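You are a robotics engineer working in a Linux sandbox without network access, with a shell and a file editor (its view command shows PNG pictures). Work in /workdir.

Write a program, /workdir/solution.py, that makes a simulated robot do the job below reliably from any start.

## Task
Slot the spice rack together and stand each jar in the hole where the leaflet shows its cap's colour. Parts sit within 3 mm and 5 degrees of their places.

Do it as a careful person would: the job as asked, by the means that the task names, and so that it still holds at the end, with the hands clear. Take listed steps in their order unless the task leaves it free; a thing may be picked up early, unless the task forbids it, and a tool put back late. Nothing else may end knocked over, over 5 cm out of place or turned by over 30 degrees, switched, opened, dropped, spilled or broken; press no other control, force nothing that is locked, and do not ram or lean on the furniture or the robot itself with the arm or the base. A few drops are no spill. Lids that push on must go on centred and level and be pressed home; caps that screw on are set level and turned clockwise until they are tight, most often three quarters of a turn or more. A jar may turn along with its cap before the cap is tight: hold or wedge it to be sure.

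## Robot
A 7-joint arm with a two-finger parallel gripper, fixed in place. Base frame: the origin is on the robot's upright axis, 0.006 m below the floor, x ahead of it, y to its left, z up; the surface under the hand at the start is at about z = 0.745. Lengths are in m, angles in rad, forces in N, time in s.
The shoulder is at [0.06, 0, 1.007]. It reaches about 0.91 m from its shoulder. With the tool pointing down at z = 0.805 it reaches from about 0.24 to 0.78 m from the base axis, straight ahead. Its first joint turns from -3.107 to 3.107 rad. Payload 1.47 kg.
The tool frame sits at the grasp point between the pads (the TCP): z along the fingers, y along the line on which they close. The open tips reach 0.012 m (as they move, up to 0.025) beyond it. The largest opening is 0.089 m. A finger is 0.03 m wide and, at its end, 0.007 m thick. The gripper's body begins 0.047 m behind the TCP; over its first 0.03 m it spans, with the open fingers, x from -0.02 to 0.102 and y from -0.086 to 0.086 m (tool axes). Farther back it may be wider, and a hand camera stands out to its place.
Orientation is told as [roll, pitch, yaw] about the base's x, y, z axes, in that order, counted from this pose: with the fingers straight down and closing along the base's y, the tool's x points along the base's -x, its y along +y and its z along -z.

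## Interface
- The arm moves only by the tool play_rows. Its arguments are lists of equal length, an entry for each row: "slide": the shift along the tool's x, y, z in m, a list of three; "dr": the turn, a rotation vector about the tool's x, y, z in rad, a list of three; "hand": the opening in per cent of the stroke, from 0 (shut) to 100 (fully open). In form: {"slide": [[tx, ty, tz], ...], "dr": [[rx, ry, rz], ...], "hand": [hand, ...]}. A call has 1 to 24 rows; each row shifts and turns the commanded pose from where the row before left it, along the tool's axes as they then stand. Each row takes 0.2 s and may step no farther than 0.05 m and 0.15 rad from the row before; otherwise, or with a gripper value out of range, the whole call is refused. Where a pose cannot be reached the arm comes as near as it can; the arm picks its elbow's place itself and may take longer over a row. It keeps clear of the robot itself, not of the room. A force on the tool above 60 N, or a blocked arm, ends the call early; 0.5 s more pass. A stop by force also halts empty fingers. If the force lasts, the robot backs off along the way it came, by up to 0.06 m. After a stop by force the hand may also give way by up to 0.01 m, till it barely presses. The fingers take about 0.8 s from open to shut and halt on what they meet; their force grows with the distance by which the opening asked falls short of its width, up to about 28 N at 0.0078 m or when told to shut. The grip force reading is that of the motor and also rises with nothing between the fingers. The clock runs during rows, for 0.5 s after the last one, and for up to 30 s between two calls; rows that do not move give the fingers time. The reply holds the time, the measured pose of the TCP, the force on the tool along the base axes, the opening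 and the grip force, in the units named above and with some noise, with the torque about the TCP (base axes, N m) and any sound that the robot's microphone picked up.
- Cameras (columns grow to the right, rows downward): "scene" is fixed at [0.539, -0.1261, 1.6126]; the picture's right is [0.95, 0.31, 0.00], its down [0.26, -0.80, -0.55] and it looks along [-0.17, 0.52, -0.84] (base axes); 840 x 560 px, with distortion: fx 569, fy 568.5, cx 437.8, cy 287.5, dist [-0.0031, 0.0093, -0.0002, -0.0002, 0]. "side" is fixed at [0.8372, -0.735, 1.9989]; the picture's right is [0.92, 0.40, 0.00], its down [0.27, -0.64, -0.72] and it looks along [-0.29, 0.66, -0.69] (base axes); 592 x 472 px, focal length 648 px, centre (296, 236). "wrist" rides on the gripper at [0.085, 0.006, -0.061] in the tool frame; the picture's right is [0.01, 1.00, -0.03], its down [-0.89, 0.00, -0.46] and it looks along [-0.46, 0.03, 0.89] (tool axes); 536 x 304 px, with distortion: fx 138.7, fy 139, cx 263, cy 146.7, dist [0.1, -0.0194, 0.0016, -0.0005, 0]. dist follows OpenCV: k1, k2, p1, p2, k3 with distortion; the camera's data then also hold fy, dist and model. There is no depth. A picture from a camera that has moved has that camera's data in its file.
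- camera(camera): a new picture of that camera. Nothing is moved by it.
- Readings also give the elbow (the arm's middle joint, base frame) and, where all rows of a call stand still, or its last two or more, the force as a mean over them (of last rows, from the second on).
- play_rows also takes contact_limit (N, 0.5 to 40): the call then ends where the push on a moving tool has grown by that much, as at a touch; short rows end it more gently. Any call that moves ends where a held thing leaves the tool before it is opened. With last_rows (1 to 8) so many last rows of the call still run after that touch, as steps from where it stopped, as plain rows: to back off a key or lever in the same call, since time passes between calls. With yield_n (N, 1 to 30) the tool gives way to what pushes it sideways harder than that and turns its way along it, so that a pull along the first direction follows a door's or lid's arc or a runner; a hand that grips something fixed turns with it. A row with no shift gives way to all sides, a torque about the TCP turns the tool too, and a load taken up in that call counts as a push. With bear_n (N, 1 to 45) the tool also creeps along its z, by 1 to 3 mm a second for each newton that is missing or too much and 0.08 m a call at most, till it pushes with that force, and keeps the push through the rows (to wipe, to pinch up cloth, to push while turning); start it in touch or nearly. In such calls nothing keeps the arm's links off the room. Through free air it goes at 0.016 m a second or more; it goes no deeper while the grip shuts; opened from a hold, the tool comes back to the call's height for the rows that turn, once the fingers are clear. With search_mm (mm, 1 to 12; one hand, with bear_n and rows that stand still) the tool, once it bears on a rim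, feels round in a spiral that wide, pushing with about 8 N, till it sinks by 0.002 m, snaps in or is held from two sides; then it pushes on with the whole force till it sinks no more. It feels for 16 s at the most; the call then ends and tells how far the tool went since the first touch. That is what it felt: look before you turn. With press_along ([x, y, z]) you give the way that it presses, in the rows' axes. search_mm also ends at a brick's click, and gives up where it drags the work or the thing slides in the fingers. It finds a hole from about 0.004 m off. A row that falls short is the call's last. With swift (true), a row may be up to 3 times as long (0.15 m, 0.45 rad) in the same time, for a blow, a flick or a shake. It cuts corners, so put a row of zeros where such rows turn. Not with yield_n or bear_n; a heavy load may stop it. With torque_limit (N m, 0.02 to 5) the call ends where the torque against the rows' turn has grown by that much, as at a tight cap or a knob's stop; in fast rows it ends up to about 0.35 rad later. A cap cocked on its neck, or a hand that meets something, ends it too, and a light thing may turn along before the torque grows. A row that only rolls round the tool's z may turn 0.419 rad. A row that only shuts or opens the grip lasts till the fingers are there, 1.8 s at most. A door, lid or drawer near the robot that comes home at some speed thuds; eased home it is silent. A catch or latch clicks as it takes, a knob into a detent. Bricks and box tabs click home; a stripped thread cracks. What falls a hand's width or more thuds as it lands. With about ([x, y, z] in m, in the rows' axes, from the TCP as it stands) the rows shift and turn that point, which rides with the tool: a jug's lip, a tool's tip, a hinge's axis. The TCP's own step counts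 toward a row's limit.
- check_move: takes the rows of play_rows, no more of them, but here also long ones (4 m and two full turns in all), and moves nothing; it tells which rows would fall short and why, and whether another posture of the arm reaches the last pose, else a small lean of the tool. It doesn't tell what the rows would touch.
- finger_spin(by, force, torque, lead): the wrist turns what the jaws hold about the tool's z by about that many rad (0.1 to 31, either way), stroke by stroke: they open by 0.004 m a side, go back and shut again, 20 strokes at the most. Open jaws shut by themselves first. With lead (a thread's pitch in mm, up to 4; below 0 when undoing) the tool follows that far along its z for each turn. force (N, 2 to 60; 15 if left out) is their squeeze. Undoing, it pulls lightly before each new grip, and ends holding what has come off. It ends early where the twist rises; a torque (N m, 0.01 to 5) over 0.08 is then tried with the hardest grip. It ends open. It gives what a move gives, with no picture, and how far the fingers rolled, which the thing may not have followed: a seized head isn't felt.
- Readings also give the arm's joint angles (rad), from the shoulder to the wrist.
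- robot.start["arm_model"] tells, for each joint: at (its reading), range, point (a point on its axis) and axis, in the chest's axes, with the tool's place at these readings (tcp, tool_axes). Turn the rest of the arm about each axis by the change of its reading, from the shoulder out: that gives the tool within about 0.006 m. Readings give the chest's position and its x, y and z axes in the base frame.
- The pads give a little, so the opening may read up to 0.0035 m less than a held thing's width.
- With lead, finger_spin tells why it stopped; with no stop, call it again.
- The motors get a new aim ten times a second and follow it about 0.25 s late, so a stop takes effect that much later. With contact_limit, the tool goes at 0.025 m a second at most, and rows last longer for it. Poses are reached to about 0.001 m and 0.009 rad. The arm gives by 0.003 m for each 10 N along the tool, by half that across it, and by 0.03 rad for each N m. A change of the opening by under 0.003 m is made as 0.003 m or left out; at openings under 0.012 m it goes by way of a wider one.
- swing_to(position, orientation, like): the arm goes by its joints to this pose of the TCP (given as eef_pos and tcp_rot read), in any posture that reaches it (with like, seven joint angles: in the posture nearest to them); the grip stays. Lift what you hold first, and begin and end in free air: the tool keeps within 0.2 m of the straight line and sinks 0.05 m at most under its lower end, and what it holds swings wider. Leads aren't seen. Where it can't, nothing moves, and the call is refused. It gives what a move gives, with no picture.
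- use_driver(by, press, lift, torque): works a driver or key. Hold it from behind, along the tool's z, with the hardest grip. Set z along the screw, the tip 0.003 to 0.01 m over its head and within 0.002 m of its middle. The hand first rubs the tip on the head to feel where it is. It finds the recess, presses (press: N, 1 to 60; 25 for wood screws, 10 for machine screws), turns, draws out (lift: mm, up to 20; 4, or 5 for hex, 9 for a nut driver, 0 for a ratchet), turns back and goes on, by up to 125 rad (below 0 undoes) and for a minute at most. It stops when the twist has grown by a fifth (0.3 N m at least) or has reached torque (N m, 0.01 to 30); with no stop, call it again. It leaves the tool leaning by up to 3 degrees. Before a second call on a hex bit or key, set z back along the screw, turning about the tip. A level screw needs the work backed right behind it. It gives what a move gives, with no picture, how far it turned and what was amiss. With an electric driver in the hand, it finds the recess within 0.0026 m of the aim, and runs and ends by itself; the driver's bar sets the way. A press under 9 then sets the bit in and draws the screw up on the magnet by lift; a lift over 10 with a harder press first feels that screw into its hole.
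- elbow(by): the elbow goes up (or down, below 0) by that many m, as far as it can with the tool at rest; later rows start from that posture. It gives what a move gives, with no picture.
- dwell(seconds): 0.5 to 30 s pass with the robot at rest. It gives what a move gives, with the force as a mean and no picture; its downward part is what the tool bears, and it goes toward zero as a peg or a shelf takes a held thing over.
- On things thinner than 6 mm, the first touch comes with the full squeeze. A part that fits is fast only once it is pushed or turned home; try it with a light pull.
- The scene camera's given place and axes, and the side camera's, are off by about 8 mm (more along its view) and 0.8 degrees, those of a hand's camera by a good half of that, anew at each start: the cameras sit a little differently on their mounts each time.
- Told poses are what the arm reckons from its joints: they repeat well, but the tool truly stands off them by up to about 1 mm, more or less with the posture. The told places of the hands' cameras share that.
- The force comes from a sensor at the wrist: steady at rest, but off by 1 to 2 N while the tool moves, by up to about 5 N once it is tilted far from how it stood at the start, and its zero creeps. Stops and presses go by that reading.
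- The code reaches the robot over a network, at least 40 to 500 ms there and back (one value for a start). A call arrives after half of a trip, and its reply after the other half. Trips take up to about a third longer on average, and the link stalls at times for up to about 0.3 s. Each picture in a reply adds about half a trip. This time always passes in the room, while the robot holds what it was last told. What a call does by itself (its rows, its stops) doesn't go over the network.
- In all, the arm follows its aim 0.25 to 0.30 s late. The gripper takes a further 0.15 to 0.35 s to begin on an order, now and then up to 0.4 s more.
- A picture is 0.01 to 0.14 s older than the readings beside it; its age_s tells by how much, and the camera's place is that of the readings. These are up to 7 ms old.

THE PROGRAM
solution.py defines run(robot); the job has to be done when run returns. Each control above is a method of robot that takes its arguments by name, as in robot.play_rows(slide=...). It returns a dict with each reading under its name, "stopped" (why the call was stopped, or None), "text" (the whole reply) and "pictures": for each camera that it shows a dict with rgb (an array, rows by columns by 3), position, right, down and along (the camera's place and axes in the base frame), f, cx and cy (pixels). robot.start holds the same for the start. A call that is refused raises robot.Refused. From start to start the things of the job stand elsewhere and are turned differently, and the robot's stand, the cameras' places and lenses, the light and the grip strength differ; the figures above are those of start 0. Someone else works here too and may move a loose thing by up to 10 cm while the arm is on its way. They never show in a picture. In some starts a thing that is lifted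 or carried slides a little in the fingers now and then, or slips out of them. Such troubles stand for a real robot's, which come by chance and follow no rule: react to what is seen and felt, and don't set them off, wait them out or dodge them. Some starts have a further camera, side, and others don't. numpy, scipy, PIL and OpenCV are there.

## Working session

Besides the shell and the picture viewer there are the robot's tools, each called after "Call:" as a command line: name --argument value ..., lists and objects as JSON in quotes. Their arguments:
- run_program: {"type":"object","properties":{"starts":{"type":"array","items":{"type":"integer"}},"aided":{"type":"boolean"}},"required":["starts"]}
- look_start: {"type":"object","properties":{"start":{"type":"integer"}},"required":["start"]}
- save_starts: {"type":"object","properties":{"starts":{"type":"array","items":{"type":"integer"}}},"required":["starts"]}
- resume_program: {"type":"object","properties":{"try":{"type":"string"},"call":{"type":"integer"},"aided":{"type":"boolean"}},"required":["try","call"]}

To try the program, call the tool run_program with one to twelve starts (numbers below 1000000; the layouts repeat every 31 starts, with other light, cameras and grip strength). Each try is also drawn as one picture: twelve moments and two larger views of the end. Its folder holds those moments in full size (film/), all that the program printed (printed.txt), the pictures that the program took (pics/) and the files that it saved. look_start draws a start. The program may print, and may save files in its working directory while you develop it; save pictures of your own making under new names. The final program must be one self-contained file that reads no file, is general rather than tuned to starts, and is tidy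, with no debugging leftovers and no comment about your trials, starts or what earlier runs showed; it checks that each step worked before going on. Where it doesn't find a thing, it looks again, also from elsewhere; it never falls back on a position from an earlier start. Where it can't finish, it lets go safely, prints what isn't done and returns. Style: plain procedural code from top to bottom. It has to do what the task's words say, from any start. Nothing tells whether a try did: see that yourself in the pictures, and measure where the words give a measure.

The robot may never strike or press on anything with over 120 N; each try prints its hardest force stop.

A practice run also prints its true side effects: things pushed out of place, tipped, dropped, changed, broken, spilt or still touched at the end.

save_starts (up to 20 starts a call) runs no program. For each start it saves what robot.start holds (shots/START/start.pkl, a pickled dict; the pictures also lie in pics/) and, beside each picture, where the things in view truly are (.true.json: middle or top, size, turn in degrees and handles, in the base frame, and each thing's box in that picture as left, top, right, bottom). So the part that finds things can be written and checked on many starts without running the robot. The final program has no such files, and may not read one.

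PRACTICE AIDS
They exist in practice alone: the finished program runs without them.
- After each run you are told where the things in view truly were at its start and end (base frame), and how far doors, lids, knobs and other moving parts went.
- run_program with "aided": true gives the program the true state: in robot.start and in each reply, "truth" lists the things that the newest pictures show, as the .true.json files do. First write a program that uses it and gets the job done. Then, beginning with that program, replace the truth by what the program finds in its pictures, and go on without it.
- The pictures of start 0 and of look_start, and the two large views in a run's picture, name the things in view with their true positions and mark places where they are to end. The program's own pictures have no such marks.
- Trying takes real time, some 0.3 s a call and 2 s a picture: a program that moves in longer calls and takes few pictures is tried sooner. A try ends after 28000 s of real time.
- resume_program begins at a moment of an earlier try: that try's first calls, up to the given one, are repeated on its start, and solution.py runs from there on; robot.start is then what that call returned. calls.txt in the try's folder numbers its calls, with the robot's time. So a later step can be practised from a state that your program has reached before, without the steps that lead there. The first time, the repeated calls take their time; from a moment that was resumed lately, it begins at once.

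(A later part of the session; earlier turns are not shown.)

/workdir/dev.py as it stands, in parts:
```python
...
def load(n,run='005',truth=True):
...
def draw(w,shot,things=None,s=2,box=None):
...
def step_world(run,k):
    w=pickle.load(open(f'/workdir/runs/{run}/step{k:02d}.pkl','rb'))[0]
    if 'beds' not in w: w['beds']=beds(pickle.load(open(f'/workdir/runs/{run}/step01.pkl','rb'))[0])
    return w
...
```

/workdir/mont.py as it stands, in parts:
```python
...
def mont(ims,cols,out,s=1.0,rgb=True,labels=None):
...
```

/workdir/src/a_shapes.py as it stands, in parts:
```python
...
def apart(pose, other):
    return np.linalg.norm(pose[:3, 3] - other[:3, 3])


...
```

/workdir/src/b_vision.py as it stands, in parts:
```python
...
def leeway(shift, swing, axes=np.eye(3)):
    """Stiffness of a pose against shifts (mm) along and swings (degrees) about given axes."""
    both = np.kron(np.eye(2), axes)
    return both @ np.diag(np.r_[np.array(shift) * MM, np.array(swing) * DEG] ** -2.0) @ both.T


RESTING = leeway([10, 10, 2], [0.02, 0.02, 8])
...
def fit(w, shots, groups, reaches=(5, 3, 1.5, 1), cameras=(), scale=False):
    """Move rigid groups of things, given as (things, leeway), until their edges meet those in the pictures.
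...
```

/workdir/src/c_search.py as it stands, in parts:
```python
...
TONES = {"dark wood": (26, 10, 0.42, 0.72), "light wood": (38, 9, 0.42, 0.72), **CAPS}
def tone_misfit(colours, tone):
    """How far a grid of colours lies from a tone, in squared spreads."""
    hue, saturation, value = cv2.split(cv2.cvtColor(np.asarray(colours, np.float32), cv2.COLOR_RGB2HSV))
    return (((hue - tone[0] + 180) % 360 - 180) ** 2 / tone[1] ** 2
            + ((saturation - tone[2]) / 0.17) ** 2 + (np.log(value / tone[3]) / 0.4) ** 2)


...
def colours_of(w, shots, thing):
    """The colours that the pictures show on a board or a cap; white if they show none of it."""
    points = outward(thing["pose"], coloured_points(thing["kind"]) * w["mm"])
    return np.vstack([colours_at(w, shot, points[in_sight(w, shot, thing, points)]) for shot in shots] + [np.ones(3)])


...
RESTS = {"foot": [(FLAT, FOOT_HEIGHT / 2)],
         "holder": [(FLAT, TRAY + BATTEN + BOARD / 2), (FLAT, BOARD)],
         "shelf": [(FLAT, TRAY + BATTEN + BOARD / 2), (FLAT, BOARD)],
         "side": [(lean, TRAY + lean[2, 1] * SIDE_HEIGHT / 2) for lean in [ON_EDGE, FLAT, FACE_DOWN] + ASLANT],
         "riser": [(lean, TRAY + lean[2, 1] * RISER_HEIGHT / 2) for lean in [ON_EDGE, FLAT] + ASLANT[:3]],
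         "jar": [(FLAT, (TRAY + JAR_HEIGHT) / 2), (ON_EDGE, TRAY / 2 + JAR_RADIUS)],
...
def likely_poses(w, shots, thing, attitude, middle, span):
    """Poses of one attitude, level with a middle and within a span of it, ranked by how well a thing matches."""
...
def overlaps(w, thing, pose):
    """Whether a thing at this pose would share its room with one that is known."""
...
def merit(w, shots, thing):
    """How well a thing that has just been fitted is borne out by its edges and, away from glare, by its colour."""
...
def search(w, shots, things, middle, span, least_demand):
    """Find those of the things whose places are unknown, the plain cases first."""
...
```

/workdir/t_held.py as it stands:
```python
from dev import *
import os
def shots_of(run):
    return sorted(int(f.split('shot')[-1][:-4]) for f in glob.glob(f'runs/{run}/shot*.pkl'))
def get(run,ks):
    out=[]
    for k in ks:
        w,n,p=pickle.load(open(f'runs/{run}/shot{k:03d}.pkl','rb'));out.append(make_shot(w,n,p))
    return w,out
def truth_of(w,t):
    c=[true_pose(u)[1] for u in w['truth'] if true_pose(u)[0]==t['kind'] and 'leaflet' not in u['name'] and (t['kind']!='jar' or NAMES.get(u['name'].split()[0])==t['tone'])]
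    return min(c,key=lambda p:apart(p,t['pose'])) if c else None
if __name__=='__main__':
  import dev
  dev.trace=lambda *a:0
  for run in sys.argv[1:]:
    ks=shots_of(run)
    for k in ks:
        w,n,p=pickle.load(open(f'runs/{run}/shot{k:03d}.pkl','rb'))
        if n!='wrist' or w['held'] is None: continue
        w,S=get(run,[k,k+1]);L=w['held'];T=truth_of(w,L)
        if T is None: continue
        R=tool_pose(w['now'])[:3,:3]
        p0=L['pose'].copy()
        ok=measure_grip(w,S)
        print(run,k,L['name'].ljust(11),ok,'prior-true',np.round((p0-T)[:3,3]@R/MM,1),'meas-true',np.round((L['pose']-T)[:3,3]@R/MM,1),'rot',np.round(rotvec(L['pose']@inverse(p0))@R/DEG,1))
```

```bash
cd /workdir && cat src/a_shapes.py
```

```text
"""Slot the spice rack together and stand each jar in the hole where the leaflet shows its cap's colour.

The parts are found by fitting their outlines to pictures from the hand's camera and the fixed one. Each part is
gripped, measured in the fingers, felt into its place with a light touch, and checked there before the next.
"""

import contextlib
import itertools

import cv2
import numpy as np
from scipy import ndimage
from scipy.optimize import linear_sum_assignment
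from scipy.spatial.transform import Rotation

MM = 0.001
DEG = np.pi / 180
UP = np.array([0.0, 0.0, 1.0])


# ---------------------------------------------------------------- frames

def turn(vector):
    """Rotation matrix of a rotation vector."""
    return cv2.Rodrigues(np.asarray(vector, float))[0]


def rotvec(matrix):
    return Rotation.from_matrix(matrix[:3, :3]).as_rotvec()


def frame(place=(0, 0, 0), axes=np.eye(3)):
    pose = np.eye(4)
    pose[:3, :3] = axes
    pose[:3, 3] = place
    return pose


def inverse(pose):
    return frame(-pose[:3, :3].T @ pose[:3, 3], pose[:3, :3].T)


def outward(pose, points):
    """Points given in a frame, told in its parent frame."""
    return np.asarray(points) @ pose[:3, :3].T + pose[:3, 3]


def inward(pose, points):
    """Points given in the parent frame, told in the frame."""
    return (np.asarray(points) - pose[:3, 3]) @ pose[:3, :3]


def shifted(pose, by):
    return frame(pose[:3, 3] + by, pose[:3, :3])


def turned(pose, vector, about):
    """The pose after a turn about a point; both are given in its parent frame."""
    rotation = turn(vector)
    return frame(about + rotation @ (pose[:3, 3] - about), rotation @ pose[:3, :3])


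def unit(vectors):
    return vectors / (np.linalg.norm(vectors, axis=-1, keepdims=True) + 1e-12)


def cross(a, b):
    return np.array([a[1] * b[2] - a[2] * b[1], a[2] * b[0] - a[0] * b[2], a[0] * b[1] - a[1] * b[0]])


def wrap(angle):
    return (angle + np.pi) % (2 * np.pi) - np.pi


def bearing(vector):
    return np.arctan2(vector[1], vector[0])


def apart(pose, other):
    return np.linalg.norm(pose[:3, 3] - other[:3, 3])


# ---------------------------------------------------------------- shapes
# Every thing is a flat outline (its x and y) with a thickness (its z). Measures are
# nominal millimetres; the true size of the kit is measured as one common scale.

FLAT = np.eye(3)
ON_EDGE = turn([np.pi / 2, 0, 0])
ON_END = ON_EDGE @ turn(np.pi / 2 * UP)
FACE_DOWN = turn([np.pi, 0, 0])
HALF_TURN = frame(axes=turn(np.pi * UP))

BOARD = 6.0
FOOT_HEIGHT = 18.0
SLOT_DEPTH = 11.7
SIDE_X = 121.85
RISER_Y = 15.9
RISER_HEIGHT = 61.4
ROW_Y = 35.9
HOLE_PITCH = 45.0
FRONT_SHOULDER = 39.8
SHELF_SHOULDER = 61.5
BACK_SHOULDER = 91.8
SIDE_HEIGHT = 106.8
TAB = 15.0
JAR_RADIUS = 18.7
JAR_HEIGHT = 85.2
CAP_RADIUS = 18.2
CAP_HEIGHT = 18.3
TRAY = 8.0
BATTEN = 8.0
HOLES = [(i * HOLE_PITCH, y) for y in (ROW_Y, -ROW_Y) for i in range(-2, 3)]

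# The leaflet leans back on a stand. Its plan shows the rack from above, with a dot for each cap.
LEANING = turn([60 * DEG, 0, 0])
PLAN_HEIGHT = 45.0
PLAN_SCALE = 0.49
PLAN_TO_MIDDLE = np.array([-100.0, 105.0, 0.0])
DOTS = np.array(HOLES) * PLAN_SCALE


def oblong(x, y, length, width):
    return np.array([[-1, -1], [1, -1], [1, 1], [-1, 1]]) * [length / 2, width / 2] + [x, y]


def circle(x, y, radius):
    angles = np.arange(32) * np.pi / 16
    return np.c_[x + radius * np.cos(angles), y + radius * np.sin(angles)]


def side_outline():
    marks = [60, ROW_Y + 20, ROW_Y + 10, ROW_Y - 10, ROW_Y - 20, 9, 10 - ROW_Y, -10 - ROW_Y, -60]
    heights = [SHELF_SHOULDER, BACK_SHOULDER, SIDE_HEIGHT, BACK_SHOULDER, SHELF_SHOULDER,
               FRONT_SHOULDER, FRONT_SHOULDER + TAB, FRONT_SHOULDER]
    corners = [(-60, 0), (60, 0)] + [(x, height) for i, height in enumerate(heights) for x in marks[i:i + 2]]
    return np.array(corners, float) - [0, SIDE_HEIGHT / 2]


def make_shape(outline, holes, thickness):
    """Points along the rims with their outward normals, and a map of the distance to the outline."""
    rim, normals = [], []
    for loop in [outline] + [hole[::-1] for hole in holes]:
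        for a, b in zip(loop, np.roll(loop, -1, 0)):
            count = max(1, int(np.linalg.norm(b - a) / 4))
            rim += [a + (b - a) * (i + 0.5) / count for i in range(count)]
            normals += [unit(np.array([b[1] - a[1], a[0] - b[0]]))] * count
    half = np.r_[np.abs(outline).max(0), thickness / 2]
    corner = half[:2] + 30
    solid = np.zeros((int(corner[1] * 8), int(corner[0] * 8)), np.uint8)
    for loop, value in [(outline, 1)] + [(hole, 0) for hole in holes]:
        cv2.fillPoly(solid, [np.round((loop + corner) * 4).astype(np.int32)], value)
    field = (ndimage.distance_transform_edt(1 - solid) - ndimage.distance_transform_edt(solid)) / 4
    inner = np.argwhere(field[::24, ::24] < -2)[:, ::-1] * 6.0 - corner
    return dict(rim=np.array(rim), normals=np.array(normals), half=half, corner=corner,
                field=field.astype(np.float32), inner=inner)


UPRIGHTS = ("side", "riser")
FLAT_BOARDS = ("shelf", "holder")
SHAPES = {
    "foot": make_shape(oblong(0, 0, 270, 140), [oblong(-SIDE_X, 0, 7, 121), oblong(SIDE_X, 0, 7, 121),
                                                oblong(0, RISER_Y, 221, 7)], FOOT_HEIGHT),
    "side": make_shape(side_outline(), [], BOARD),
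    "riser": make_shape(oblong(0, 0, 220, RISER_HEIGHT), [], BOARD),
    "shelf": make_shape(oblong(0, 0, 270, 54), [oblong(-SIDE_X, 0, 7, 41), oblong(SIDE_X, 0, 7, 41)], BOARD),
    "holder": make_shape(oblong(0, 0, 270, 54), [oblong(-SIDE_X, 0, 7, 21), oblong(SIDE_X, 0, 7, 21)]
                         + [circle(i * HOLE_PITCH, 0, 20) for i in range(-2, 3)], BOARD),
    "jar": make_shape(circle(0, 0, JAR_RADIUS), [], JAR_HEIGHT),
    "plan": make_shape(oblong(0, 0, 270, 140) * PLAN_SCALE, [circle(*dot, 18 * PLAN_SCALE) for dot in DOTS], 0.1),
    "leaflet": make_shape(oblong(0, 0, 460, 330), [], 4),
}


def shape_distance(shape, points):
    """Signed distance of points from a shape, both in the shape's own millimetres."""
    cells = (points[..., :2] + shape["corner"]) * 4
    near = np.clip(cells, 0, np.array(shape["field"].shape[::-1]) - 1)
    index = (near + 0.5).astype(int)
    across = shape["field"][index[..., 1], index[..., 0]] + np.linalg.norm(cells - near, axis=-1) / 4
    along = np.abs(points[..., 2]) - shape["half"][2]
    return np.hypot(np.maximum(across, 0), np.maximum(along, 0)) + np.minimum(np.maximum(across, along), 0)


def distance_to(w, thing, points):
    """Signed distance in metres of points in the base frame from a thing."""
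    return shape_distance(SHAPES[thing["kind"]], inward(thing["pose"], points) / w["mm"]) * w["mm"]


def surface_points(w, kind):
    """Points all over a thing's skin, in metres in its own frame."""
    shape = SHAPES[kind]
    half = shape["half"][2]
    layers = [(shape["rim"], z) for z in np.linspace(-half, half, 2 + int(half / 6))]
    layers += [(shape["inner"][::3], z) for z in (-half, half)]
    return np.vstack([np.c_[points, np.full(len(points), z)] for points, z in layers]) * w["mm"]


# ---------------------------------------------------------------- the robot's body

SHOULDER = np.array([0.06, 0.0, 1.007])
UPPER_ARM = 0.2977
FOREARM = 0.3512
FOREARM_CRANK = 12.75 * DEG
WRIST_OFFSET = 0.076
HAND_LENGTH = 0.247
FULL_STRETCH = UPPER_ARM + FOREARM - 0.006
MAST_AZIMUTH = 2.15  # that far round to the left, the arm meets the mast on the robot's base
WIDEST = 0.089
PAD_DEPTH = 0.014
CAMERA_IN_TOOL = np.array([0.089, 0.0, -0.063])


def tool_pose(reading):
    axes = Rotation.from_euler("xyz", reading["tcp_rot"]).as_matrix() @ np.diag([-1.0, 1.0, -1.0])
    return frame(reading["eef_pos"], axes)


def tip_reach(opening):
    """How far the fingertips stand beyond the TCP at an opening."""
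    return np.sqrt(0.055 ** 2 - (opening / 2 - 0.009) ** 2) - 0.030


def hand_boxes(opening):
    """The gripper with its linkage and camera as boxes: (pose in the tool frame, half sizes)."""
    pivot = np.array([35.0, -91.0])
    joint = np.array([opening / MM / 2 + 26, tip_reach(opening) / MM - 61])
    along = unit(joint - pivot)
    elbow = pivot + 48 * along + 18 * np.array([along[1], -along[0]])
    links = [(joint + [-22.5, 61], joint + [-22.5, 21], 15.5, 3.5),
             (joint + [-16, 53], joint + [-16, 19], 8, 3),
             (joint + [-17, 17], joint + [14, -14], 8, 6),
             (joint + [-15, 15] + 5 * along, [20, -76], 14, 6),
             (elbow, pivot, 6.5, 6.5)]
    boxes = [([0, 0, -65], [0, 0, 0], [22, 48, 18]),
             ([0, 0, -120], [0, 0, 0], [35, 49, 37]),
             ([-46, 0, -100], [0, 0, 0], [12, 17, 21]),
             ([96, 0, -73], [0, -0.53, 0], [15, 17, 16]),
             ([60, 0, -105], [0, 1.0, 0], [6, 9, 34])]
    for a, b, width, thickness in links:
        for way in (-1, 1):
            start, end = np.r_[0, way * a[0], a[1]], np.r_[0, way * b[0], b[1]]
            lean = np.arctan2(start[1] - end[1], end[2] - start[2])
            boxes.append(((start + end) / 2, [lean, 0, 0], [width, thickness, np.linalg.norm(end - start) / 2]))
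    return [(frame(np.array(middle) * MM, turn(lean)), np.array(half) * MM) for middle, lean, half in boxes]


def hand_points(opening, spacing=0.007):
    """Points all over the gripper's skin, in the tool frame."""
    clouds = []
    for pose, half in hand_boxes(opening):
        step = spacing * (2 if pose[2, 3] < -0.09 else 1)
        lines = [np.linspace(-1, 1, 2 + int(2 * h / step)) for h in half]
        grid = np.stack(np.meshgrid(*lines), -1).reshape(-1, 3)
        clouds.append(outward(pose, grid[np.abs(grid).max(1) == 1] * half))
    return np.vstack(clouds)


def forearm(tool, elbow, wrist):
    """From a guess of the wrist's place: a better one, the forearm's own axis, and the elbow's axis."""
    hinge = unit(cross(wrist - elbow, SHOULDER - elbow))
    along = turn(FOREARM_CRANK * hinge) @ unit(wrist - elbow)
    return outward(tool, -HAND_LENGTH * UP - WRIST_OFFSET * unit(along @ tool[:3, :3] * [1, 1, 0])), along, hinge


def posture(tool):
    """How the arm stands for a tool pose with its elbow raised.

    Gives the elbow's place, the distance from shoulder to wrist, how far the wrist is bent
    down from the forearm's axis (as a sine), and the angle of the last joint.
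    """
    wrist = outward(tool, -HAND_LENGTH * UP)
    for _ in range(4):
        stretch, way = np.linalg.norm(wrist - SHOULDER), unit(wrist - SHOULDER)
        ahead = np.clip((stretch ** 2 + UPPER_ARM ** 2 - FOREARM ** 2) / (2 * stretch * UPPER_ARM), -0.999, 0.999)
        elbow = SHOULDER + UPPER_ARM * (ahead * way + np.sqrt(1 - ahead ** 2) * unit(UP - way[2] * way))
        wrist, along, hinge = forearm(tool, elbow, wrist)
    return elbow, stretch, cross(hinge, along) @ tool[:3, 2], bearing(along @ tool[:3, :3])


def arm_balls(tool, elbow):
    """Centres and radii of balls that cover the arm from its base to its flange."""
    top, flange = outward(tool, [-HAND_LENGTH * UP, -0.18 * UP])
    wrist, along, _ = forearm(tool, elbow, top)
    chain = [SHOULDER - 0.25 * UP, SHOULDER, elbow, wrist, top, flange]
    centres = np.vstack([np.linspace(a, b, 2 + int(np.linalg.norm(b - a) / 0.04)) for a, b in zip(chain, chain[1:])])
    radii = np.minimum(0.045 + 0.14 * np.linalg.norm(centres - flange, axis=1), 0.1)
    aside = unit(cross(tool[:3, 2], along))
    bulge = [wrist - back * along + out * aside for back, out in [(0, 0.06), (0.05, 0.06), (0.1, 0.05)]]
    return np.vstack([centres, bulge]), np.r_[radii, [0.05] * len(bulge)]
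```

```bash
cd /workdir && cat src/b_vision.py
```

```text
# ---------------------------------------------------------------- pictures

def make_shot(w, name, picture):
    """A picture, balanced on the table's colour, with its camera's data and the robot's state."""
    left, _, right = np.linalg.svd(np.c_[picture["right"], picture["down"], picture["along"]])
    tool = tool_pose(w["now"])
    shot = dict(name=name, told=frame(picture["position"], left @ right), drift=np.eye(4),
                focal=np.array([picture["f"], picture.get("fy", picture["f"])]),
                centre=np.array([picture["cx"], picture["cy"]]),
                dist=np.array(picture.get("dist", np.zeros(5)), float),
                image=np.asarray(picture["rgb"], np.float32) + 1,
                hand=[(tool @ pose, half) for pose, half in hand_boxes(w["now"]["gripper_width"])],
                arm=arm_balls(tool, np.array(w["now"]["elbow"])), load=None)
    if name == "wrist":
        del shot["hand"][3:5]
    if w["held"] is not None:
        shot["load"] = dict(kind=w["held"]["kind"], pose=tool @ w["grip"])
    spread = np.linspace(-0.3, 0.3, 41)
    colours = colours_at(w, shot, w["middle"] + np.array([[x, y, 0] for x in spread for y in spread]))
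    if len(colours) < 100:
        colours = shot["image"][::8, ::8].reshape(-1, 3)
    pale = colours[colours.min(1) >= np.percentile(colours.min(1), 65)]
    shot["image"] /= np.median(pale, axis=0)
    return shot


def camera_pose(w, shot):
    return shot["told"] @ w["mount"][shot["name"]] @ shot["drift"]


def project(w, shot, points):
    """Pixels of points in the base frame; points that the lens cannot show land far outside."""
    local = inward(camera_pose(w, shot), points)
    depth = np.maximum(local[..., 2], 1e-4)
    x, y = local[..., 0] / depth, local[..., 1] / depth
    k1, k2, p1, p2, k3 = shot["dist"]
    r2 = x * x + y * y
    gain = 1 + r2 * (k1 + r2 * (k2 + r2 * k3))
    pixels = np.stack([x * gain + 2 * p1 * x * y + p2 * (r2 + 2 * x * x),
                       y * gain + 2 * p2 * x * y + p1 * (r2 + 2 * y * y)], -1) * shot["focal"] + shot["centre"]
    pixels[(depth < 0.01) | (r2 > 6) | (1 + r2 * (3 * k1 + r2 * (5 * k2 + r2 * 7 * k3)) < 0.4)] = -1000
    return pixels


def sight_lines(w, shot, pixels):
    """Unit directions in the base frame along which the pixels look."""
    flat = ((np.asarray(pixels, float) - shot["centre"]) / shot["focal"])[:, None]
    flat = cv2.undistortPointsIter(flat, np.eye(3), shot["dist"], None, None, (3, 30, 1e-9))[:, 0]
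    return unit(np.c_[flat, np.ones(len(flat))] @ camera_pose(w, shot)[:3, :3].T)


def in_picture(shot, pixels, margin=3):
    return np.all((pixels > margin) & (pixels < np.array(shot["image"].shape[1::-1]) - 1 - margin), -1)


def sample(image, pixels):
    """The image's values at a grid of pixels."""
    return cv2.remap(image, pixels.astype(np.float32), None, cv2.INTER_LINEAR, borderMode=cv2.BORDER_REPLICATE)


def colours_at(w, shot, points):
    """Colours of those of the points that lie in the picture."""
    pixels = project(w, shot, points)
    cells = np.round(pixels[in_picture(shot, pixels)]).astype(int)
    return shot["image"][cells[:, 1], cells[:, 0]]


def box_crossing(starts, eye, half):
    """Between which shares of their way to the eye lines from the starts are inside a box."""
    way = eye - starts
    way[np.abs(way) < 1e-9] = 1e-9
    a, b = (-half - starts) / way, (half - starts) / way
    return np.maximum(np.minimum(a, b).max(-1), 0), np.minimum(np.maximum(a, b).min(-1), 1)


def behind_thing(w, thing, points, eye, margin):
    """Which points a thing, grown by a margin in millimetres, hides from the eye."""
    shape = SHAPES[thing["kind"]]
    starts, eye = inward(thing["pose"], points) / w["mm"], inward(thing["pose"], eye) / w["mm"]
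    enter, leave = box_crossing(starts, eye, shape["half"] + margin)
    hidden = enter < leave
    if hidden.any():
        shares = np.linspace(enter[hidden], leave[hidden], 10)[1:-1, :, None]
        path = starts[hidden] + shares * (eye - starts[hidden])
        hidden[hidden.copy()] = (shape_distance(shape, path) < margin).any(0)
    return hidden


def behind_robot(w, shot, points):
    """Which points the hand or the arm hides in a picture."""
    eye = camera_pose(w, shot)[:3, 3]
    hidden = np.zeros(len(points), bool)
    for pose, half in shot["hand"]:
        enter, leave = box_crossing(inward(pose, points), inward(pose, eye), half + 0.002)
        hidden |= enter < leave
    if shot["name"] != "wrist":
        centres, radii = shot["arm"]
        passing = np.sum((centres - eye) ** 2, 1) - (unit(points - eye) @ (centres - eye).T) ** 2
        hidden |= (passing < radii ** 2).any(1)
    return hidden


def in_sight(w, shot, thing, points):
    """Which of a thing's surface points a picture shows."""
    eye = camera_pose(w, shot)[:3, 3]
    seen = in_picture(shot, project(w, shot, points))
    points = points[seen]
    if len(points):
        hidden = behind_robot(w, shot, points) | behind_thing(w, thing, points, eye, -0.5)
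        others = [t for t in w["things"] if t is not thing and t is not w["held"] and t["pose"] is not None]
        if shot["load"] is not None and thing is not w["held"]:
            others.append(shot["load"])
        for other in others:
            hidden |= behind_thing(w, other, points, eye, 1.0)
        seen[seen.copy()] = ~hidden
    return seen


# ---------------------------------------------------------------- fitting shapes to edges

TO_EDGE_CHANNELS = np.array([[0.27, 0.27, 0.27], [0.9, 0.0, -0.9], [-0.7, 1.4, -0.7]], np.float32)
WOOD_TINT = {"foot": [1, 0, -1], "shelf": [1, 0, -1], "side": [0.3, 0.7, -1], "riser": [0.3, 0.7, -1],
             "holder": [0.3, 0.7, -1], "jar": [0, 0, 0], "plan": [0, 0, 0]}


def board_edges(shape, eye, pixel):
    """A board's edges as an eye sees them: points, tangents, outward ways, and whether the wood ends there."""
    rim, half = shape["rim"], shape["half"][2]
    normals = np.c_[shape["normals"], np.zeros(len(rim))]
    tangents = np.cross(UP, normals)
    face = np.copysign(1, eye[2])
    near, far = np.c_[rim, np.full(len(rim), face * half)], np.c_[rim, np.full(len(rim), -face * half)]
    sight = eye - near
    wall_shown = np.sum(normals * sight, 1) > 0
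    wall_pixels = 2 * half * np.abs(unit(np.cross(sight, tangents))[:, 2]) / np.linalg.norm(sight, axis=1) / pixel
    far_hidden = shape_distance(shape, (far + (eye - far) * 2 * half / (abs(eye[2]) + half)) * [1, 1, 0]) < 0
    face_shown = abs(eye[2]) > half
    plain = ~wall_shown & face_shown
    thin = wall_shown & (wall_pixels < 1.3) & ~far_hidden
    broad = wall_shown & ~thin
    sideways = np.tile(face * UP, (len(rim), 1))
    groups = [(near, normals, plain, 1), ((near + far) / 2, normals, thin, 1),
              (far, -sideways, broad, 1), (near, sideways, broad, 0 if face_shown else 1)]
    return [np.concatenate(column) for column in zip(*[
        (points[use], tangents[use], ways[use], np.full(use.sum(), ends)) for points, ways, use, ends in groups])]


def jar_edges(eye):
    """A jar's edges as an eye sees them, in the same form as a board's."""
    angles = bearing(eye) + np.arange(24) * np.pi / 12
    radial = np.c_[np.cos(angles), np.sin(angles), np.zeros(24)]
    front = radial @ eye > JAR_RADIUS + 0.3 * np.linalg.norm(eye)
    back = radial @ eye < JAR_RADIUS
    top = JAR_HEIGHT / 2
    rings = [(top, CAP_RADIUS, ~back | (eye[2] > top)), (top - CAP_HEIGHT, CAP_RADIUS, front),
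             (-top, JAR_RADIUS, back if eye[2] < -top else front)]
    parts = [(radial[use] * radius + z * UP, np.cross(UP, radial[use]), radial[use]) for z, radius, use in rings]
    if front.any():
        heights = np.linspace(-top + 6, top - 4, 15)
        radii = np.where(heights > top - CAP_HEIGHT, CAP_RADIUS, JAR_RADIUS)
        for way in (-1, 1):
            angle = bearing(eye) + way * np.arccos(JAR_RADIUS / np.hypot(eye[0], eye[1]))
            flank = np.tile([np.cos(angle), np.sin(angle), 0], (15, 1))
            parts.append((flank * radii[:, None] + heights[:, None] * UP, np.tile(UP, (15, 1)), flank))
    points, tangents, ways = [np.vstack(column) for column in zip(*parts)]
    return points, tangents, ways, np.zeros(len(points))


def visible_edges(w, shot, thing):
    """The edges of a thing that a picture should show, in the thing's own millimetres."""
    eye = inward(thing["pose"], camera_pose(w, shot)[:3, 3]) / w["mm"]
    if thing["kind"] == "jar":
        edges = jar_edges(eye)
    else:
        edges = board_edges(SHAPES[thing["kind"]], eye, 1 / shot["focal"][0])
    points = outward(thing["pose"], edges[0] * w["mm"])
    seen = in_sight(w, shot, thing, points) & (np.abs(np.sum(unit(eye - edges[0]) * edges[1], 1)) < 0.97)
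    if thing["kind"] in UPRIGHTS and abs(thing["pose"][2, 2]) < 0.5:
        seen &= points[:, 2] > w["table"] + (FOOT_HEIGHT + 3) * w["mm"]  # rails and shade hide the lower edge
    return [column[seen] for column in edges]


def measure_edges(w, shot, thing, edges, reach):
    """Look across each expected edge for the real one.

    Gives the points, how many pixels each moves per metre, the misses in pixels and the edges' strengths.
    """
    points = outward(thing["pose"], edges[0] * w["mm"])
    axes = thing["pose"][:3, :3]
    pixels = project(w, shot, points + np.vstack([np.zeros(3), np.eye(3) * 1e-5])[:, None])
    slopes = (pixels[1:] - pixels[0]) / 1e-5
    along = unit(np.einsum("knj,nk->nj", slopes, edges[1] @ axes.T))
    across = along[:, ::-1] * [1, -1]
    rates = np.einsum("knj,nj->nk", slopes, across)
    outwards = np.sign(np.sum(rates * (edges[2] @ axes.T), 1)) * edges[3]
    spans = np.clip(reach * np.linalg.norm(rates, axis=1), 1.5, 14)[:, None]
    steps = np.arange(-np.ceil(spans.max()) - 3, np.ceil(spans.max()) + 3.1, 0.5)
    line = pixels[0][:, None] + steps[:, None] * across[:, None]
    profile = sum(sample(shot["image"], line + side * along[:, None]) for side in (-1.2, 0, 1.2)) / 3
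    change = 2 * ndimage.gaussian_filter1d(profile, 1.3, axis=1, order=1)
    strength = np.linalg.norm(change @ TO_EDGE_CHANNELS.T, axis=2)
    peak = (strength >= np.roll(strength, 1, 1)) & (strength > np.roll(strength, -1, 1)) & (np.abs(steps) <= spans)
    wrong_way = (change @ WOOD_TINT[thing["kind"]]) * outwards[:, None] > 0
    worth = peak * strength * np.where(wrong_way, 0.15, 1)
    best = np.clip(np.argmax(np.sqrt(worth) * np.exp(-0.5 * (steps / spans) ** 2), 1), 1, len(steps) - 2)
    rows = np.arange(len(best))
    a, b, c = strength[rows, best - 1], strength[rows, best], strength[rows, best + 1]
    misses = steps[best] + np.clip(0.25 * (c - a) / np.maximum(2 * b - a - c, 1e-9), -0.5, 0.5)
    return points, rates, misses, np.clip(worth[rows, best] / 0.04 - 0.25, 0, 1)


def leeway(shift, swing, axes=np.eye(3)):
    """Stiffness of a pose against shifts (mm) along and swings (degrees) about given axes."""
    both = np.kron(np.eye(2), axes)
    return both @ np.diag(np.r_[np.array(shift) * MM, np.array(swing) * DEG] ** -2.0) @ both.T


RESTING = leeway([10, 10, 2], [0.02, 0.02, 8])
LEVEL = leeway([10, 10, 0.1], [0.02, 0.02, 8])
TUMBLED = leeway([10, 10, 10], [8, 8, 8])
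MOUNT_LEEWAY = {"scene": leeway([8, 8, 14], [0.8] * 3), "wrist": leeway([4, 4, 8], [0.5] * 3)}
DRIFT_LEEWAY = {"scene": leeway([0.4] * 3, [0.01] * 3), "wrist": leeway([0.25] * 3, [0.04] * 3)}
EDGE_NOISE = 0.7
CAMERAS = ("wrist", "scene")


def fit(w, shots, groups, reaches=(5, 3, 1.5, 1), cameras=(), scale=False):
    """Move rigid groups of things, given as (things, leeway), until their edges meet those in the pictures.

    The named cameras' mounts and the kit's scale are fitted along if asked. Each thing is given its
    "support" (the share of its expected edges that were found) and "shown" (how many were expected).
    """
    stiffness = [stiff for _, stiff in groups] + [DRIFT_LEEWAY[shot["name"]] for shot in shots]
    stiffness += [MOUNT_LEEWAY[name] for name in cameras]
    size = 6 * len(stiffness) + 1
    prior = np.zeros((size, size))
    for i, stiff in enumerate(stiffness):
        prior[6 * i:6 * i + 6, 6 * i:6 * i + 6] = stiff
    prior[-1, -1] = 1e3 if scale else 1e14
    begun = [np.eye(4)] * len(groups) + [shot["drift"] for shot in shots] + [w["mount"][name] for name in cameras]
    total = np.r_[np.ravel([(pose[:3, 3], rotvec(pose)) for pose in begun]), 0]
    for reach in reaches:
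        blocks = edge_equations(w, shots, groups, cameras, reach * MM)
        step = np.zeros(size)
        for width in (1.0, 0.6, 0.4, 0.3):
            matrix, pull = prior.copy(), -prior @ total
            for _, columns, slopes, misses, strengths, spans in blocks:
                weights = strengths / (1 + ((misses - slopes @ step[columns]) / (width * spans)) ** 2) ** 2
                weighted = slopes.T * weights / EDGE_NOISE ** 2
                matrix[np.ix_(columns, columns)] += weighted @ slopes
                pull[columns] += weighted @ misses
            step = np.linalg.solve(matrix, pull)
        total += step
        changes = list(step[:-1].reshape(-1, 6))
        for things, _ in groups:
            change, pivot = changes.pop(0), things[0]["pose"][:3, 3]
            for thing in things:
                thing["pose"] = shifted(turned(thing["pose"], change[3:], pivot), change[:3])
        for holder, key in [(shot, "drift") for shot in shots] + [(w["mount"], name) for name in cameras]:
            change = changes.pop(0)
            holder[key] = holder[key] @ frame(change[:3], turn(change[3:]))
        w["mm"] *= 1 + step[-1] * scale
    for thing in [thing for things, _ in groups for thing in things]:
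        found = [strengths * (np.abs(misses - slopes @ step[columns]) < 0.45 * spans)
                 for owner, columns, slopes, misses, strengths, spans in blocks if owner is thing]
        thing["shown"] = sum(len(part) for part in found)
        thing["support"] = sum(part.sum() for part in found) / (thing["shown"] + 4)
    for shot in shots:
        shot["drift"] = np.eye(4)


def edge_equations(w, shots, groups, cameras, reach):
    """For each thing in each picture: how its edges' misses depend on the unknowns of a fit."""
    blocks = []
    scale_column = 6 * (len(groups) + len(shots) + len(cameras))
    for s, shot in enumerate(shots):
        camera = camera_pose(w, shot)
        camera_slots = [len(groups) + s]
        if shot["name"] in cameras:
            camera_slots.append(len(groups) + len(shots) + cameras.index(shot["name"]))
        for g, (things, _) in enumerate(groups):
            columns = np.r_[np.ravel([6 * slot + np.arange(6) for slot in [g] + camera_slots]), scale_column]
            for thing in things:
                edges = visible_edges(w, shot, thing)
                if len(edges[0]) < 3:
                    continue
                points, rates, misses, strengths = measure_edges(w, shot, thing, edges, reach)
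                by_thing = np.c_[rates, np.cross(points - things[0]["pose"][:3, 3], rates)]
                by_camera = -np.c_[rates @ camera[:3, :3], np.cross(points - camera[:3, 3], rates) @ camera[:3, :3]]
                by_scale = np.sum(rates * (points - thing["pose"][:3, 3]), 1)
                slopes = np.column_stack([by_thing] + [by_camera] * len(camera_slots) + [by_scale])
                spans = np.clip(reach * np.linalg.norm(rates, axis=1), 2.2, 14)
                blocks.append((thing, columns, slopes, misses, strengths, spans))
    return blocks
```

```bash
cd /workdir && cat t_survey.py; cat > t_146.py <<'E'
from t_held import *
run='047_start146'
ks=[k for k in shots_of(run) if 4<=k<=29]
print(ks)
w=pickle.load(open(f'runs/{run}/shot031.pkl','rb'))[0]
_,S=get(run,ks)
for t in w['things']:
    print(t['name'],t['pose'][:3,3],t['pose'][2,2].round(2))
w1=step_world(run,1)
for t in w1['things'][-2:]+[w1['leaflet']]:
    print(t.get('name'),t['pose'][:3,3],t['pose'][2,2].round(2))
mont([draw(w,S[i],s=2,box=(130,0,400,200)) for i in (2,3,4,5,6,7,9,10,11)],3,'v/a.png')
E
python3 t_146.py
```

```text
"""t_survey.py PREFIX : replay the survey's first search on saved shots"""
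from t_held import *
import dev,re
from multiprocessing import Pool
def one(d):
    run=d[5:];log=[]
    dev.trace=lambda *a,**k:log.append(a)
    c=int(re.search(r'\[(\d+)\] survey',open(d+'/trace.txt').read())[1])
    w,S=get(run,[k for k in shots_of(run) if 2<k<=c])
    order=['foot','side','riser','holder','shelf','jar'];w['things'].sort(key=lambda t:order.index(t['kind']))
    search(w,S,w['things'],w['middle'],0.45,1)
    fit(w,S,[([t],RESTING) for t in obstacles(w,w['leaflet'])],(2,1.5,1,1),CAMERAS,True)
    bad=[];lo={}
    for t in w['things']:
        if t['pose'] is None: bad.append(t['name']+' NONE');continue
        T=truth_of(w,t)
        if T is not None and apart(T,t['pose'])>0.003: bad.append('%s %.0f'%(t['name'],apart(T,t['pose'])/MM))
        lo[t['kind']]=min(lo.get(t['kind'],1),round(float(merit(w,S,t)),2))
    return run,bad,lo
if __name__=='__main__':
    cv2.setNumThreads(1)
    for r in Pool(2).imap(one,sorted(glob.glob('runs/%s*'%sys.argv[1]))): print(*r,flush=True)
[4, 7, 9, 11, 13, 15, 17, 19, 21, 23, 25, 27, 29]
foot [0.339 0.47  0.754] 1.0
side [0.082 0.492 0.806] 0.0
side [0.194 0.589 0.806] 0.0
riser [0.441 0.299 0.783] -0.0
holder [0.496 0.254 0.763] 1.0
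holder [0.046 0.648 0.764] 1.0
shelf [0.097 0.587 0.764] 1.0
red jar [0.166 0.358 0.794] 1.0
orange jar [0.389 0.104 0.786] 1.0
yellow jar [0.343 0.306 0.794] 1.0
green jar [0.279 0.369 0.794] 1.0
teal jar [0.3   0.254 0.794] 1.0
blue jar [0.253 0.272 0.794] 1.0
purple jar [0.532 0.501 0.786] 1.0
pink jar [0.209 0.306 0.794] 1.0
brown jar [0.546 0.605 0.78 ] -0.0
black jar [0.634 0.405 0.786] 1.0
brown jar [0.442 0.537 0.786] 1.0
black jar [0.634 0.405 0.786] 1.0
None [0.53  0.704 0.882] 0.5
```

View /workdir/v/a.png

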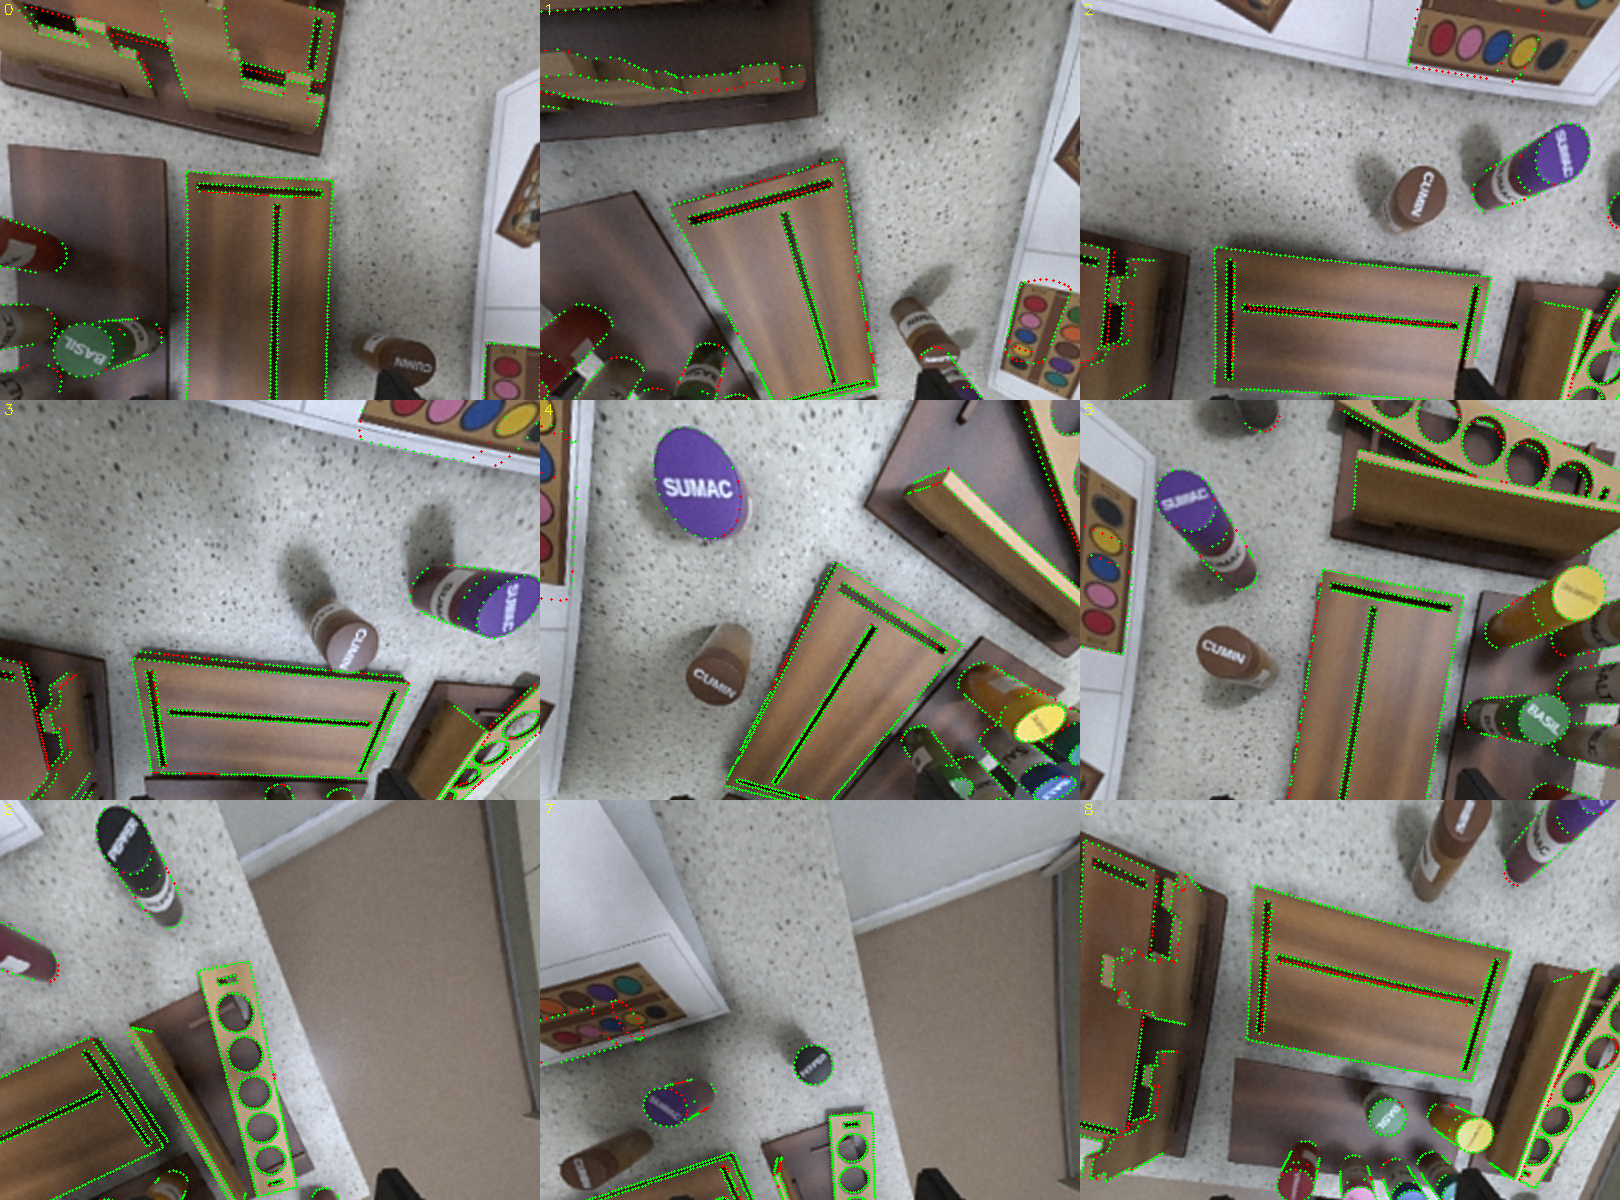

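```bash
cd /workdir && cat > t_146.py <<'E'
from t_held import *
run='047_start146'
for lo,hi in [(4,29),(44,74),(91,119)]:
    ks=[k for k in shots_of(run) if lo<=k<=hi]
    w=step_world(run,1)
    _,S=get(run,ks)
    jar=w['things'][-2];true=jar['pose'];jar['pose']=None;w['leaflet']['pose']=None
    att,h=RESTS['jar'][0]
    P=likely_poses(w,S,jar,att,np.r_[w['middle'][:2],w['table']+h*w['mm']],0.45)
    d=[apart(p,true) for p in P];print(np.argmin(d),min(d),[ (i,np.round(p[:2,3],3).tolist()) for i,p in enumerate(P) if not overlaps(w,jar,p)][:20])
    jar['pose']=true;fit(w,S,[([jar],RESTING)],(6,4,2,1));print(merit(w,S,jar),jar['pose'][:3,3])
    for s in S:
        fit(w,[s],[([jar],leeway([.01]*3,[.01]*3))],(1,));c=np.median(colours_of(w,[s],jar),0);print('   ',s['name'],round(jar['support'],2),jar['shown'],c,tone_misfit([[c]],TONES['brown']))
E
python3 t_146.py
```

```text
0 0.004799881624885465 [(0, [0.442, 0.536]), (1, [0.538, 0.593]), (2, [0.169, 0.599]), (3, [0.313, 0.491]), (4, [0.337, 0.5]), (5, [0.196, 0.62]), (10, [0.094, 0.602]), (11, [0.22, 0.578]), (12, [0.289, 0.47]), (13, [0.151, 0.587]), (14, [0.559, 0.614]), (15, [0.355, 0.455]), (16, [0.151, 0.638]), (18, [0.106, 0.557]), (19, [0.349, 0.44]), (20, [0.283, 0.53]), (22, [0.244, 0.509]), (23, [0.13, 0.578]), (24, [0.223, 0.485]), (26, [0.121, 0.623])]
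0.8644754150062564 [0.442 0.537 0.786]
    scene 0.87 65 [0.553 0.416 0.357] [[0.095]]
    wrist 0.82 61 [0.586 0.441 0.374] [[0.084]]
    wrist 0.6 39 [0.327 0.24  0.198] [[1.7]]
    wrist 0.87 53 [0.571 0.431 0.36 ] [[0.043]]
    wrist 0.82 24 [0.611 0.467 0.417] [[0.442]]
    wrist 0.86 50 [0.778 0.701 0.73 ] [[16.534]]
    wrist 0.79 56 [0.528 0.403 0.333] [[0.06]]
    wrist 0.75 24 [0.546 0.423 0.352] [[0.095]]
    wrist 0.79 52 [0.484 0.349 0.296] [[0.177]]
    wrist 0.77 63 [0.568 0.412 0.34 ] [[0.013]]
    wrist 0.81 61 [0.393 0.289 0.236] [[0.712]]
    wrist 0.84 48 [0.572 0.433 0.365] [[0.058]]
    wrist 0.86 67 [0.555 0.424 0.367] [[0.151]]
0 0.004799881624885465 [(0, [0.442, 0.536]), (1, [0.538, 0.59]), (3, [0.169, 0.596]), (4, [0.307, 0.488]), (6, [0.334, 0.509]), (9, [0.223, 0.578]), (10, [0.286, 0.467]), (11, [0.196, 0.617]), (12, [0.151, 0.587]), (13, [0.565, 0.608]), (14, [0.094, 0.602]), (15, [0.109, 0.554]), (17, [0.157, 0.521]), (19, [0.154, 0.641]), (20, [0.352, 0.449]), (21, [0.367, 0.467]), (22, [0.277, 0.521]), (23, [0.133, 0.548]), (24, [0.541, 0.632]), (26, [0.385, 0.422])]
0.8603788326154287 [0.442 0.537 0.787]
    scene 0.88 65 [0.537 0.405 0.357] [[0.266]]
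    wrist 0.85 63 [0.58  0.436 0.38 ] [[0.195]]
    wrist 0.62 44 [0.342 0.247 0.206] [[1.436]]
    wrist 0.92 57 [0.576 0.434 0.366] [[0.059]]
    wrist 0.83 24 [0.602 0.456 0.403] [[0.331]]
    wrist 0.79 49 [0.767 0.664 0.688] [[10.974]]
    wrist 0.84 54 [0.566 0.441 0.382] [[0.206]]
    wrist 0.79 54 [0.556 0.41  0.345] [[0.029]]
    wrist 0.84 38 [0.518 0.393 0.341] [[0.17]]
    wrist 0.78 63 [0.571 0.417 0.346] [[0.018]]
    wrist 0.77 59 [0.378 0.281 0.236] [[0.911]]
    wrist 0.78 48 [0.577 0.438 0.37 ] [[0.071]]
    wrist 0.8 65 [0.56  0.43  0.369] [[0.13]]
0 0.004799881624885465 [(0, [0.442, 0.536]), (1, [0.538, 0.59]), (2, [0.307, 0.488]), (4, [0.169, 0.596]), (5, [0.331, 0.5]), (8, [0.196, 0.617]), (9, [0.223, 0.578]), (10, [0.286, 0.467]), (11, [0.565, 0.608]), (14, [0.094, 0.602]), (15, [0.349, 0.452]), (16, [0.109, 0.554]), (17, [0.154, 0.638]), (19, [0.367, 0.467]), (20, [0.28, 0.515]), (21, [0.157, 0.524]), (22, [0.541, 0.632]), (24, [0.385, 0.422]), (26, [0.133, 0.548]), (27, [0.37, 0.437])]
0.866500696764513 [0.442 0.537 0.787]
    scene 0.87 65 [0.539 0.405 0.347] [[0.094]]
    wrist 0.84 63 [0.586 0.444 0.38 ] [[0.117]]
    wrist 0.62 43 [0.337 0.24  0.194] [[1.518]]
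    wrist 0.9 58 [0.577 0.435 0.361] [[0.04]]
    wrist 0.79 24 [0.591 0.461 0.391] [[0.171]]
    wrist 0.78 24 [0.727 0.658 0.662] [[7.444]]
    wrist 0.8 54 [0.555 0.437 0.378] [[0.225]]
    wrist 0.83 54 [0.574 0.424 0.354] [[0.026]]
    wrist 0.84 38 [0.519 0.381 0.318] [[0.038]]
    wrist 0.79 63 [0.577 0.417 0.336] [[0.027]]
    wrist 0.82 59 [0.385 0.289 0.242] [[0.824]]
    wrist 0.81 49 [0.577 0.431 0.361] [[0.04]]
    wrist 0.78 63 [0.544 0.417 0.361] [[0.165]]
```

```bash
cd /workdir && cat > t_146.py <<'E'
from t_held import *
run='047_start146'
for lo,hi in [(4,29)]:
    ks=[k for k in shots_of(run) if lo<=k<=hi]
    w,S=get(run,ks)
    jar=w['things'][-2]
    print(w['middle'],w['table'],w['mm'])
    att,h=RESTS['jar'][0]
    P=likely_poses(w,S,jar,att,np.r_[w['middle'][:2],w['table']+h*w['mm']],0.45)
    print([ (i,np.round(p[:3,3],3).tolist()) for i,p in enumerate(P) if not overlaps(w,jar,p)][:20])
    for p in P[:3]:
        jar['pose']=p;fit(w,S,[([jar],RESTING)],(6,4,2,1));print(merit(w,S,jar),jar['pose'][:3,3])
    jar['pose']=None
    search(w,S,w['things'],w['middle'],0.45,1)
    for t in w['things']: print(t['name'],t['pose'][:3,3])
E
python3 t_146.py
```

```text
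[0.35  0.481 0.761] 0.7451612963581645 0.0009735987867026916
[(0, [0.431, 0.544, 0.791]), (1, [0.536, 0.589, 0.791]), (2, [0.314, 0.49, 0.791]), (3, [0.344, 0.307, 0.791]), (4, [0.17, 0.598, 0.791]), (5, [0.335, 0.502, 0.791]), (6, [0.158, 0.568, 0.791]), (7, [0.188, 0.595, 0.791]), (8, [0.197, 0.619, 0.791]), (9, [0.152, 0.583, 0.791]), (10, [0.056, 0.469, 0.791]), (11, [0.098, 0.601, 0.791]), (12, [0.233, 0.583, 0.791]), (13, [0.167, 0.358, 0.791]), (14, [0.356, 0.454, 0.791]), (15, [0.209, 0.304, 0.791]), (16, [0.152, 0.637, 0.791]), (17, [0.224, 0.484, 0.791]), (18, [0.557, 0.613, 0.791]), (19, [0.254, 0.271, 0.791])]
0.32635575691226065 [0.43  0.543 0.792]
0.35480636018058725 [0.536 0.592 0.792]
0.16780778445266858 [0.314 0.491 0.79 ]
match side 3 2 [0.77 0.74 0.42 0.  ]
match side 3 1 [0.74 0.27 0.26 0.  ]
match riser 3 1 [0.77 0.29 0.28 0.  ]
match holder 3 2 [0.84 0.77 0.58 0.  ]
match holder 3 1 [0.77 0.59 0.58 0.  ]
match shelf 3 1 [0.76 0.   0.   0.  ]
match red jar 3 1 [0.82 0.45 0.36 0.  ]
match orange jar 3 2 [0.87 0.72 0.16 0.  ]
match yellow jar 3 1 [0.84 0.02 0.   0.  ]
match green jar 3 1 [0.79 0.64 0.09 0.  ]
match teal jar 3 1 [0.82 0.6  0.01 0.  ]
match blue jar 3 1 [0.79 0.52 0.03 0.  ]
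match purple jar 3 1 [0.81 0.37 0.02 0.  ]
match pink jar 3 1 [0.86 0.57 0.3  0.  ]
match brown jar 3 2 [0.36 0.33 0.17 0.  ]
match black jar 3 1 [0.78 0.12 0.1  0.  ]
match brown jar 6 2 [0.36 0.33 0.25 0.24 0.17 0.16]
match brown jar 6 3 [0.2  0.19 0.19 0.18 0.16 0.15]
match brown jar 30 11 [0.36 0.35 0.35 0.34 0.33 0.33]
match brown jar 36 22 [0.46 0.4  0.4  0.38 0.38 0.37]
match brown jar 16 13 [0.38 0.36 0.33 0.25 0.24 0.24]
match brown jar 16 15 [0.33 0.3  0.29 0.27 0.27 0.22]
match brown jar 15 10 [0.28 0.26 0.22 0.22 0.19 0.19]
match brown jar 83 37 [0.4  0.36 0.36 0.36 0.36 0.35]
match brown jar 88 5 [0.63 0.62 0.59 0.58 0.52 0.44]
match brown jar 96 54 [0.46 0.4  0.36 0.35 0.35 0.34]
foot [0.339 0.47  0.754]
side [0.084 0.491 0.804]
side [0.195 0.587 0.805]
riser [0.439 0.302 0.783]
holder [0.495 0.256 0.763]
holder [0.048 0.646 0.764]
shelf [0.1   0.585 0.763]
red jar [0.168 0.358 0.793]
orange jar [0.389 0.107 0.786]
yellow jar [0.344 0.308 0.793]
green jar [0.28  0.37  0.793]
teal jar [0.301 0.256 0.793]
blue jar [0.254 0.274 0.793]
purple jar [0.53  0.501 0.785]
pink jar [0.211 0.308 0.793]
brown jar [0.544 0.604 0.779]
black jar [0.632 0.405 0.785]
```

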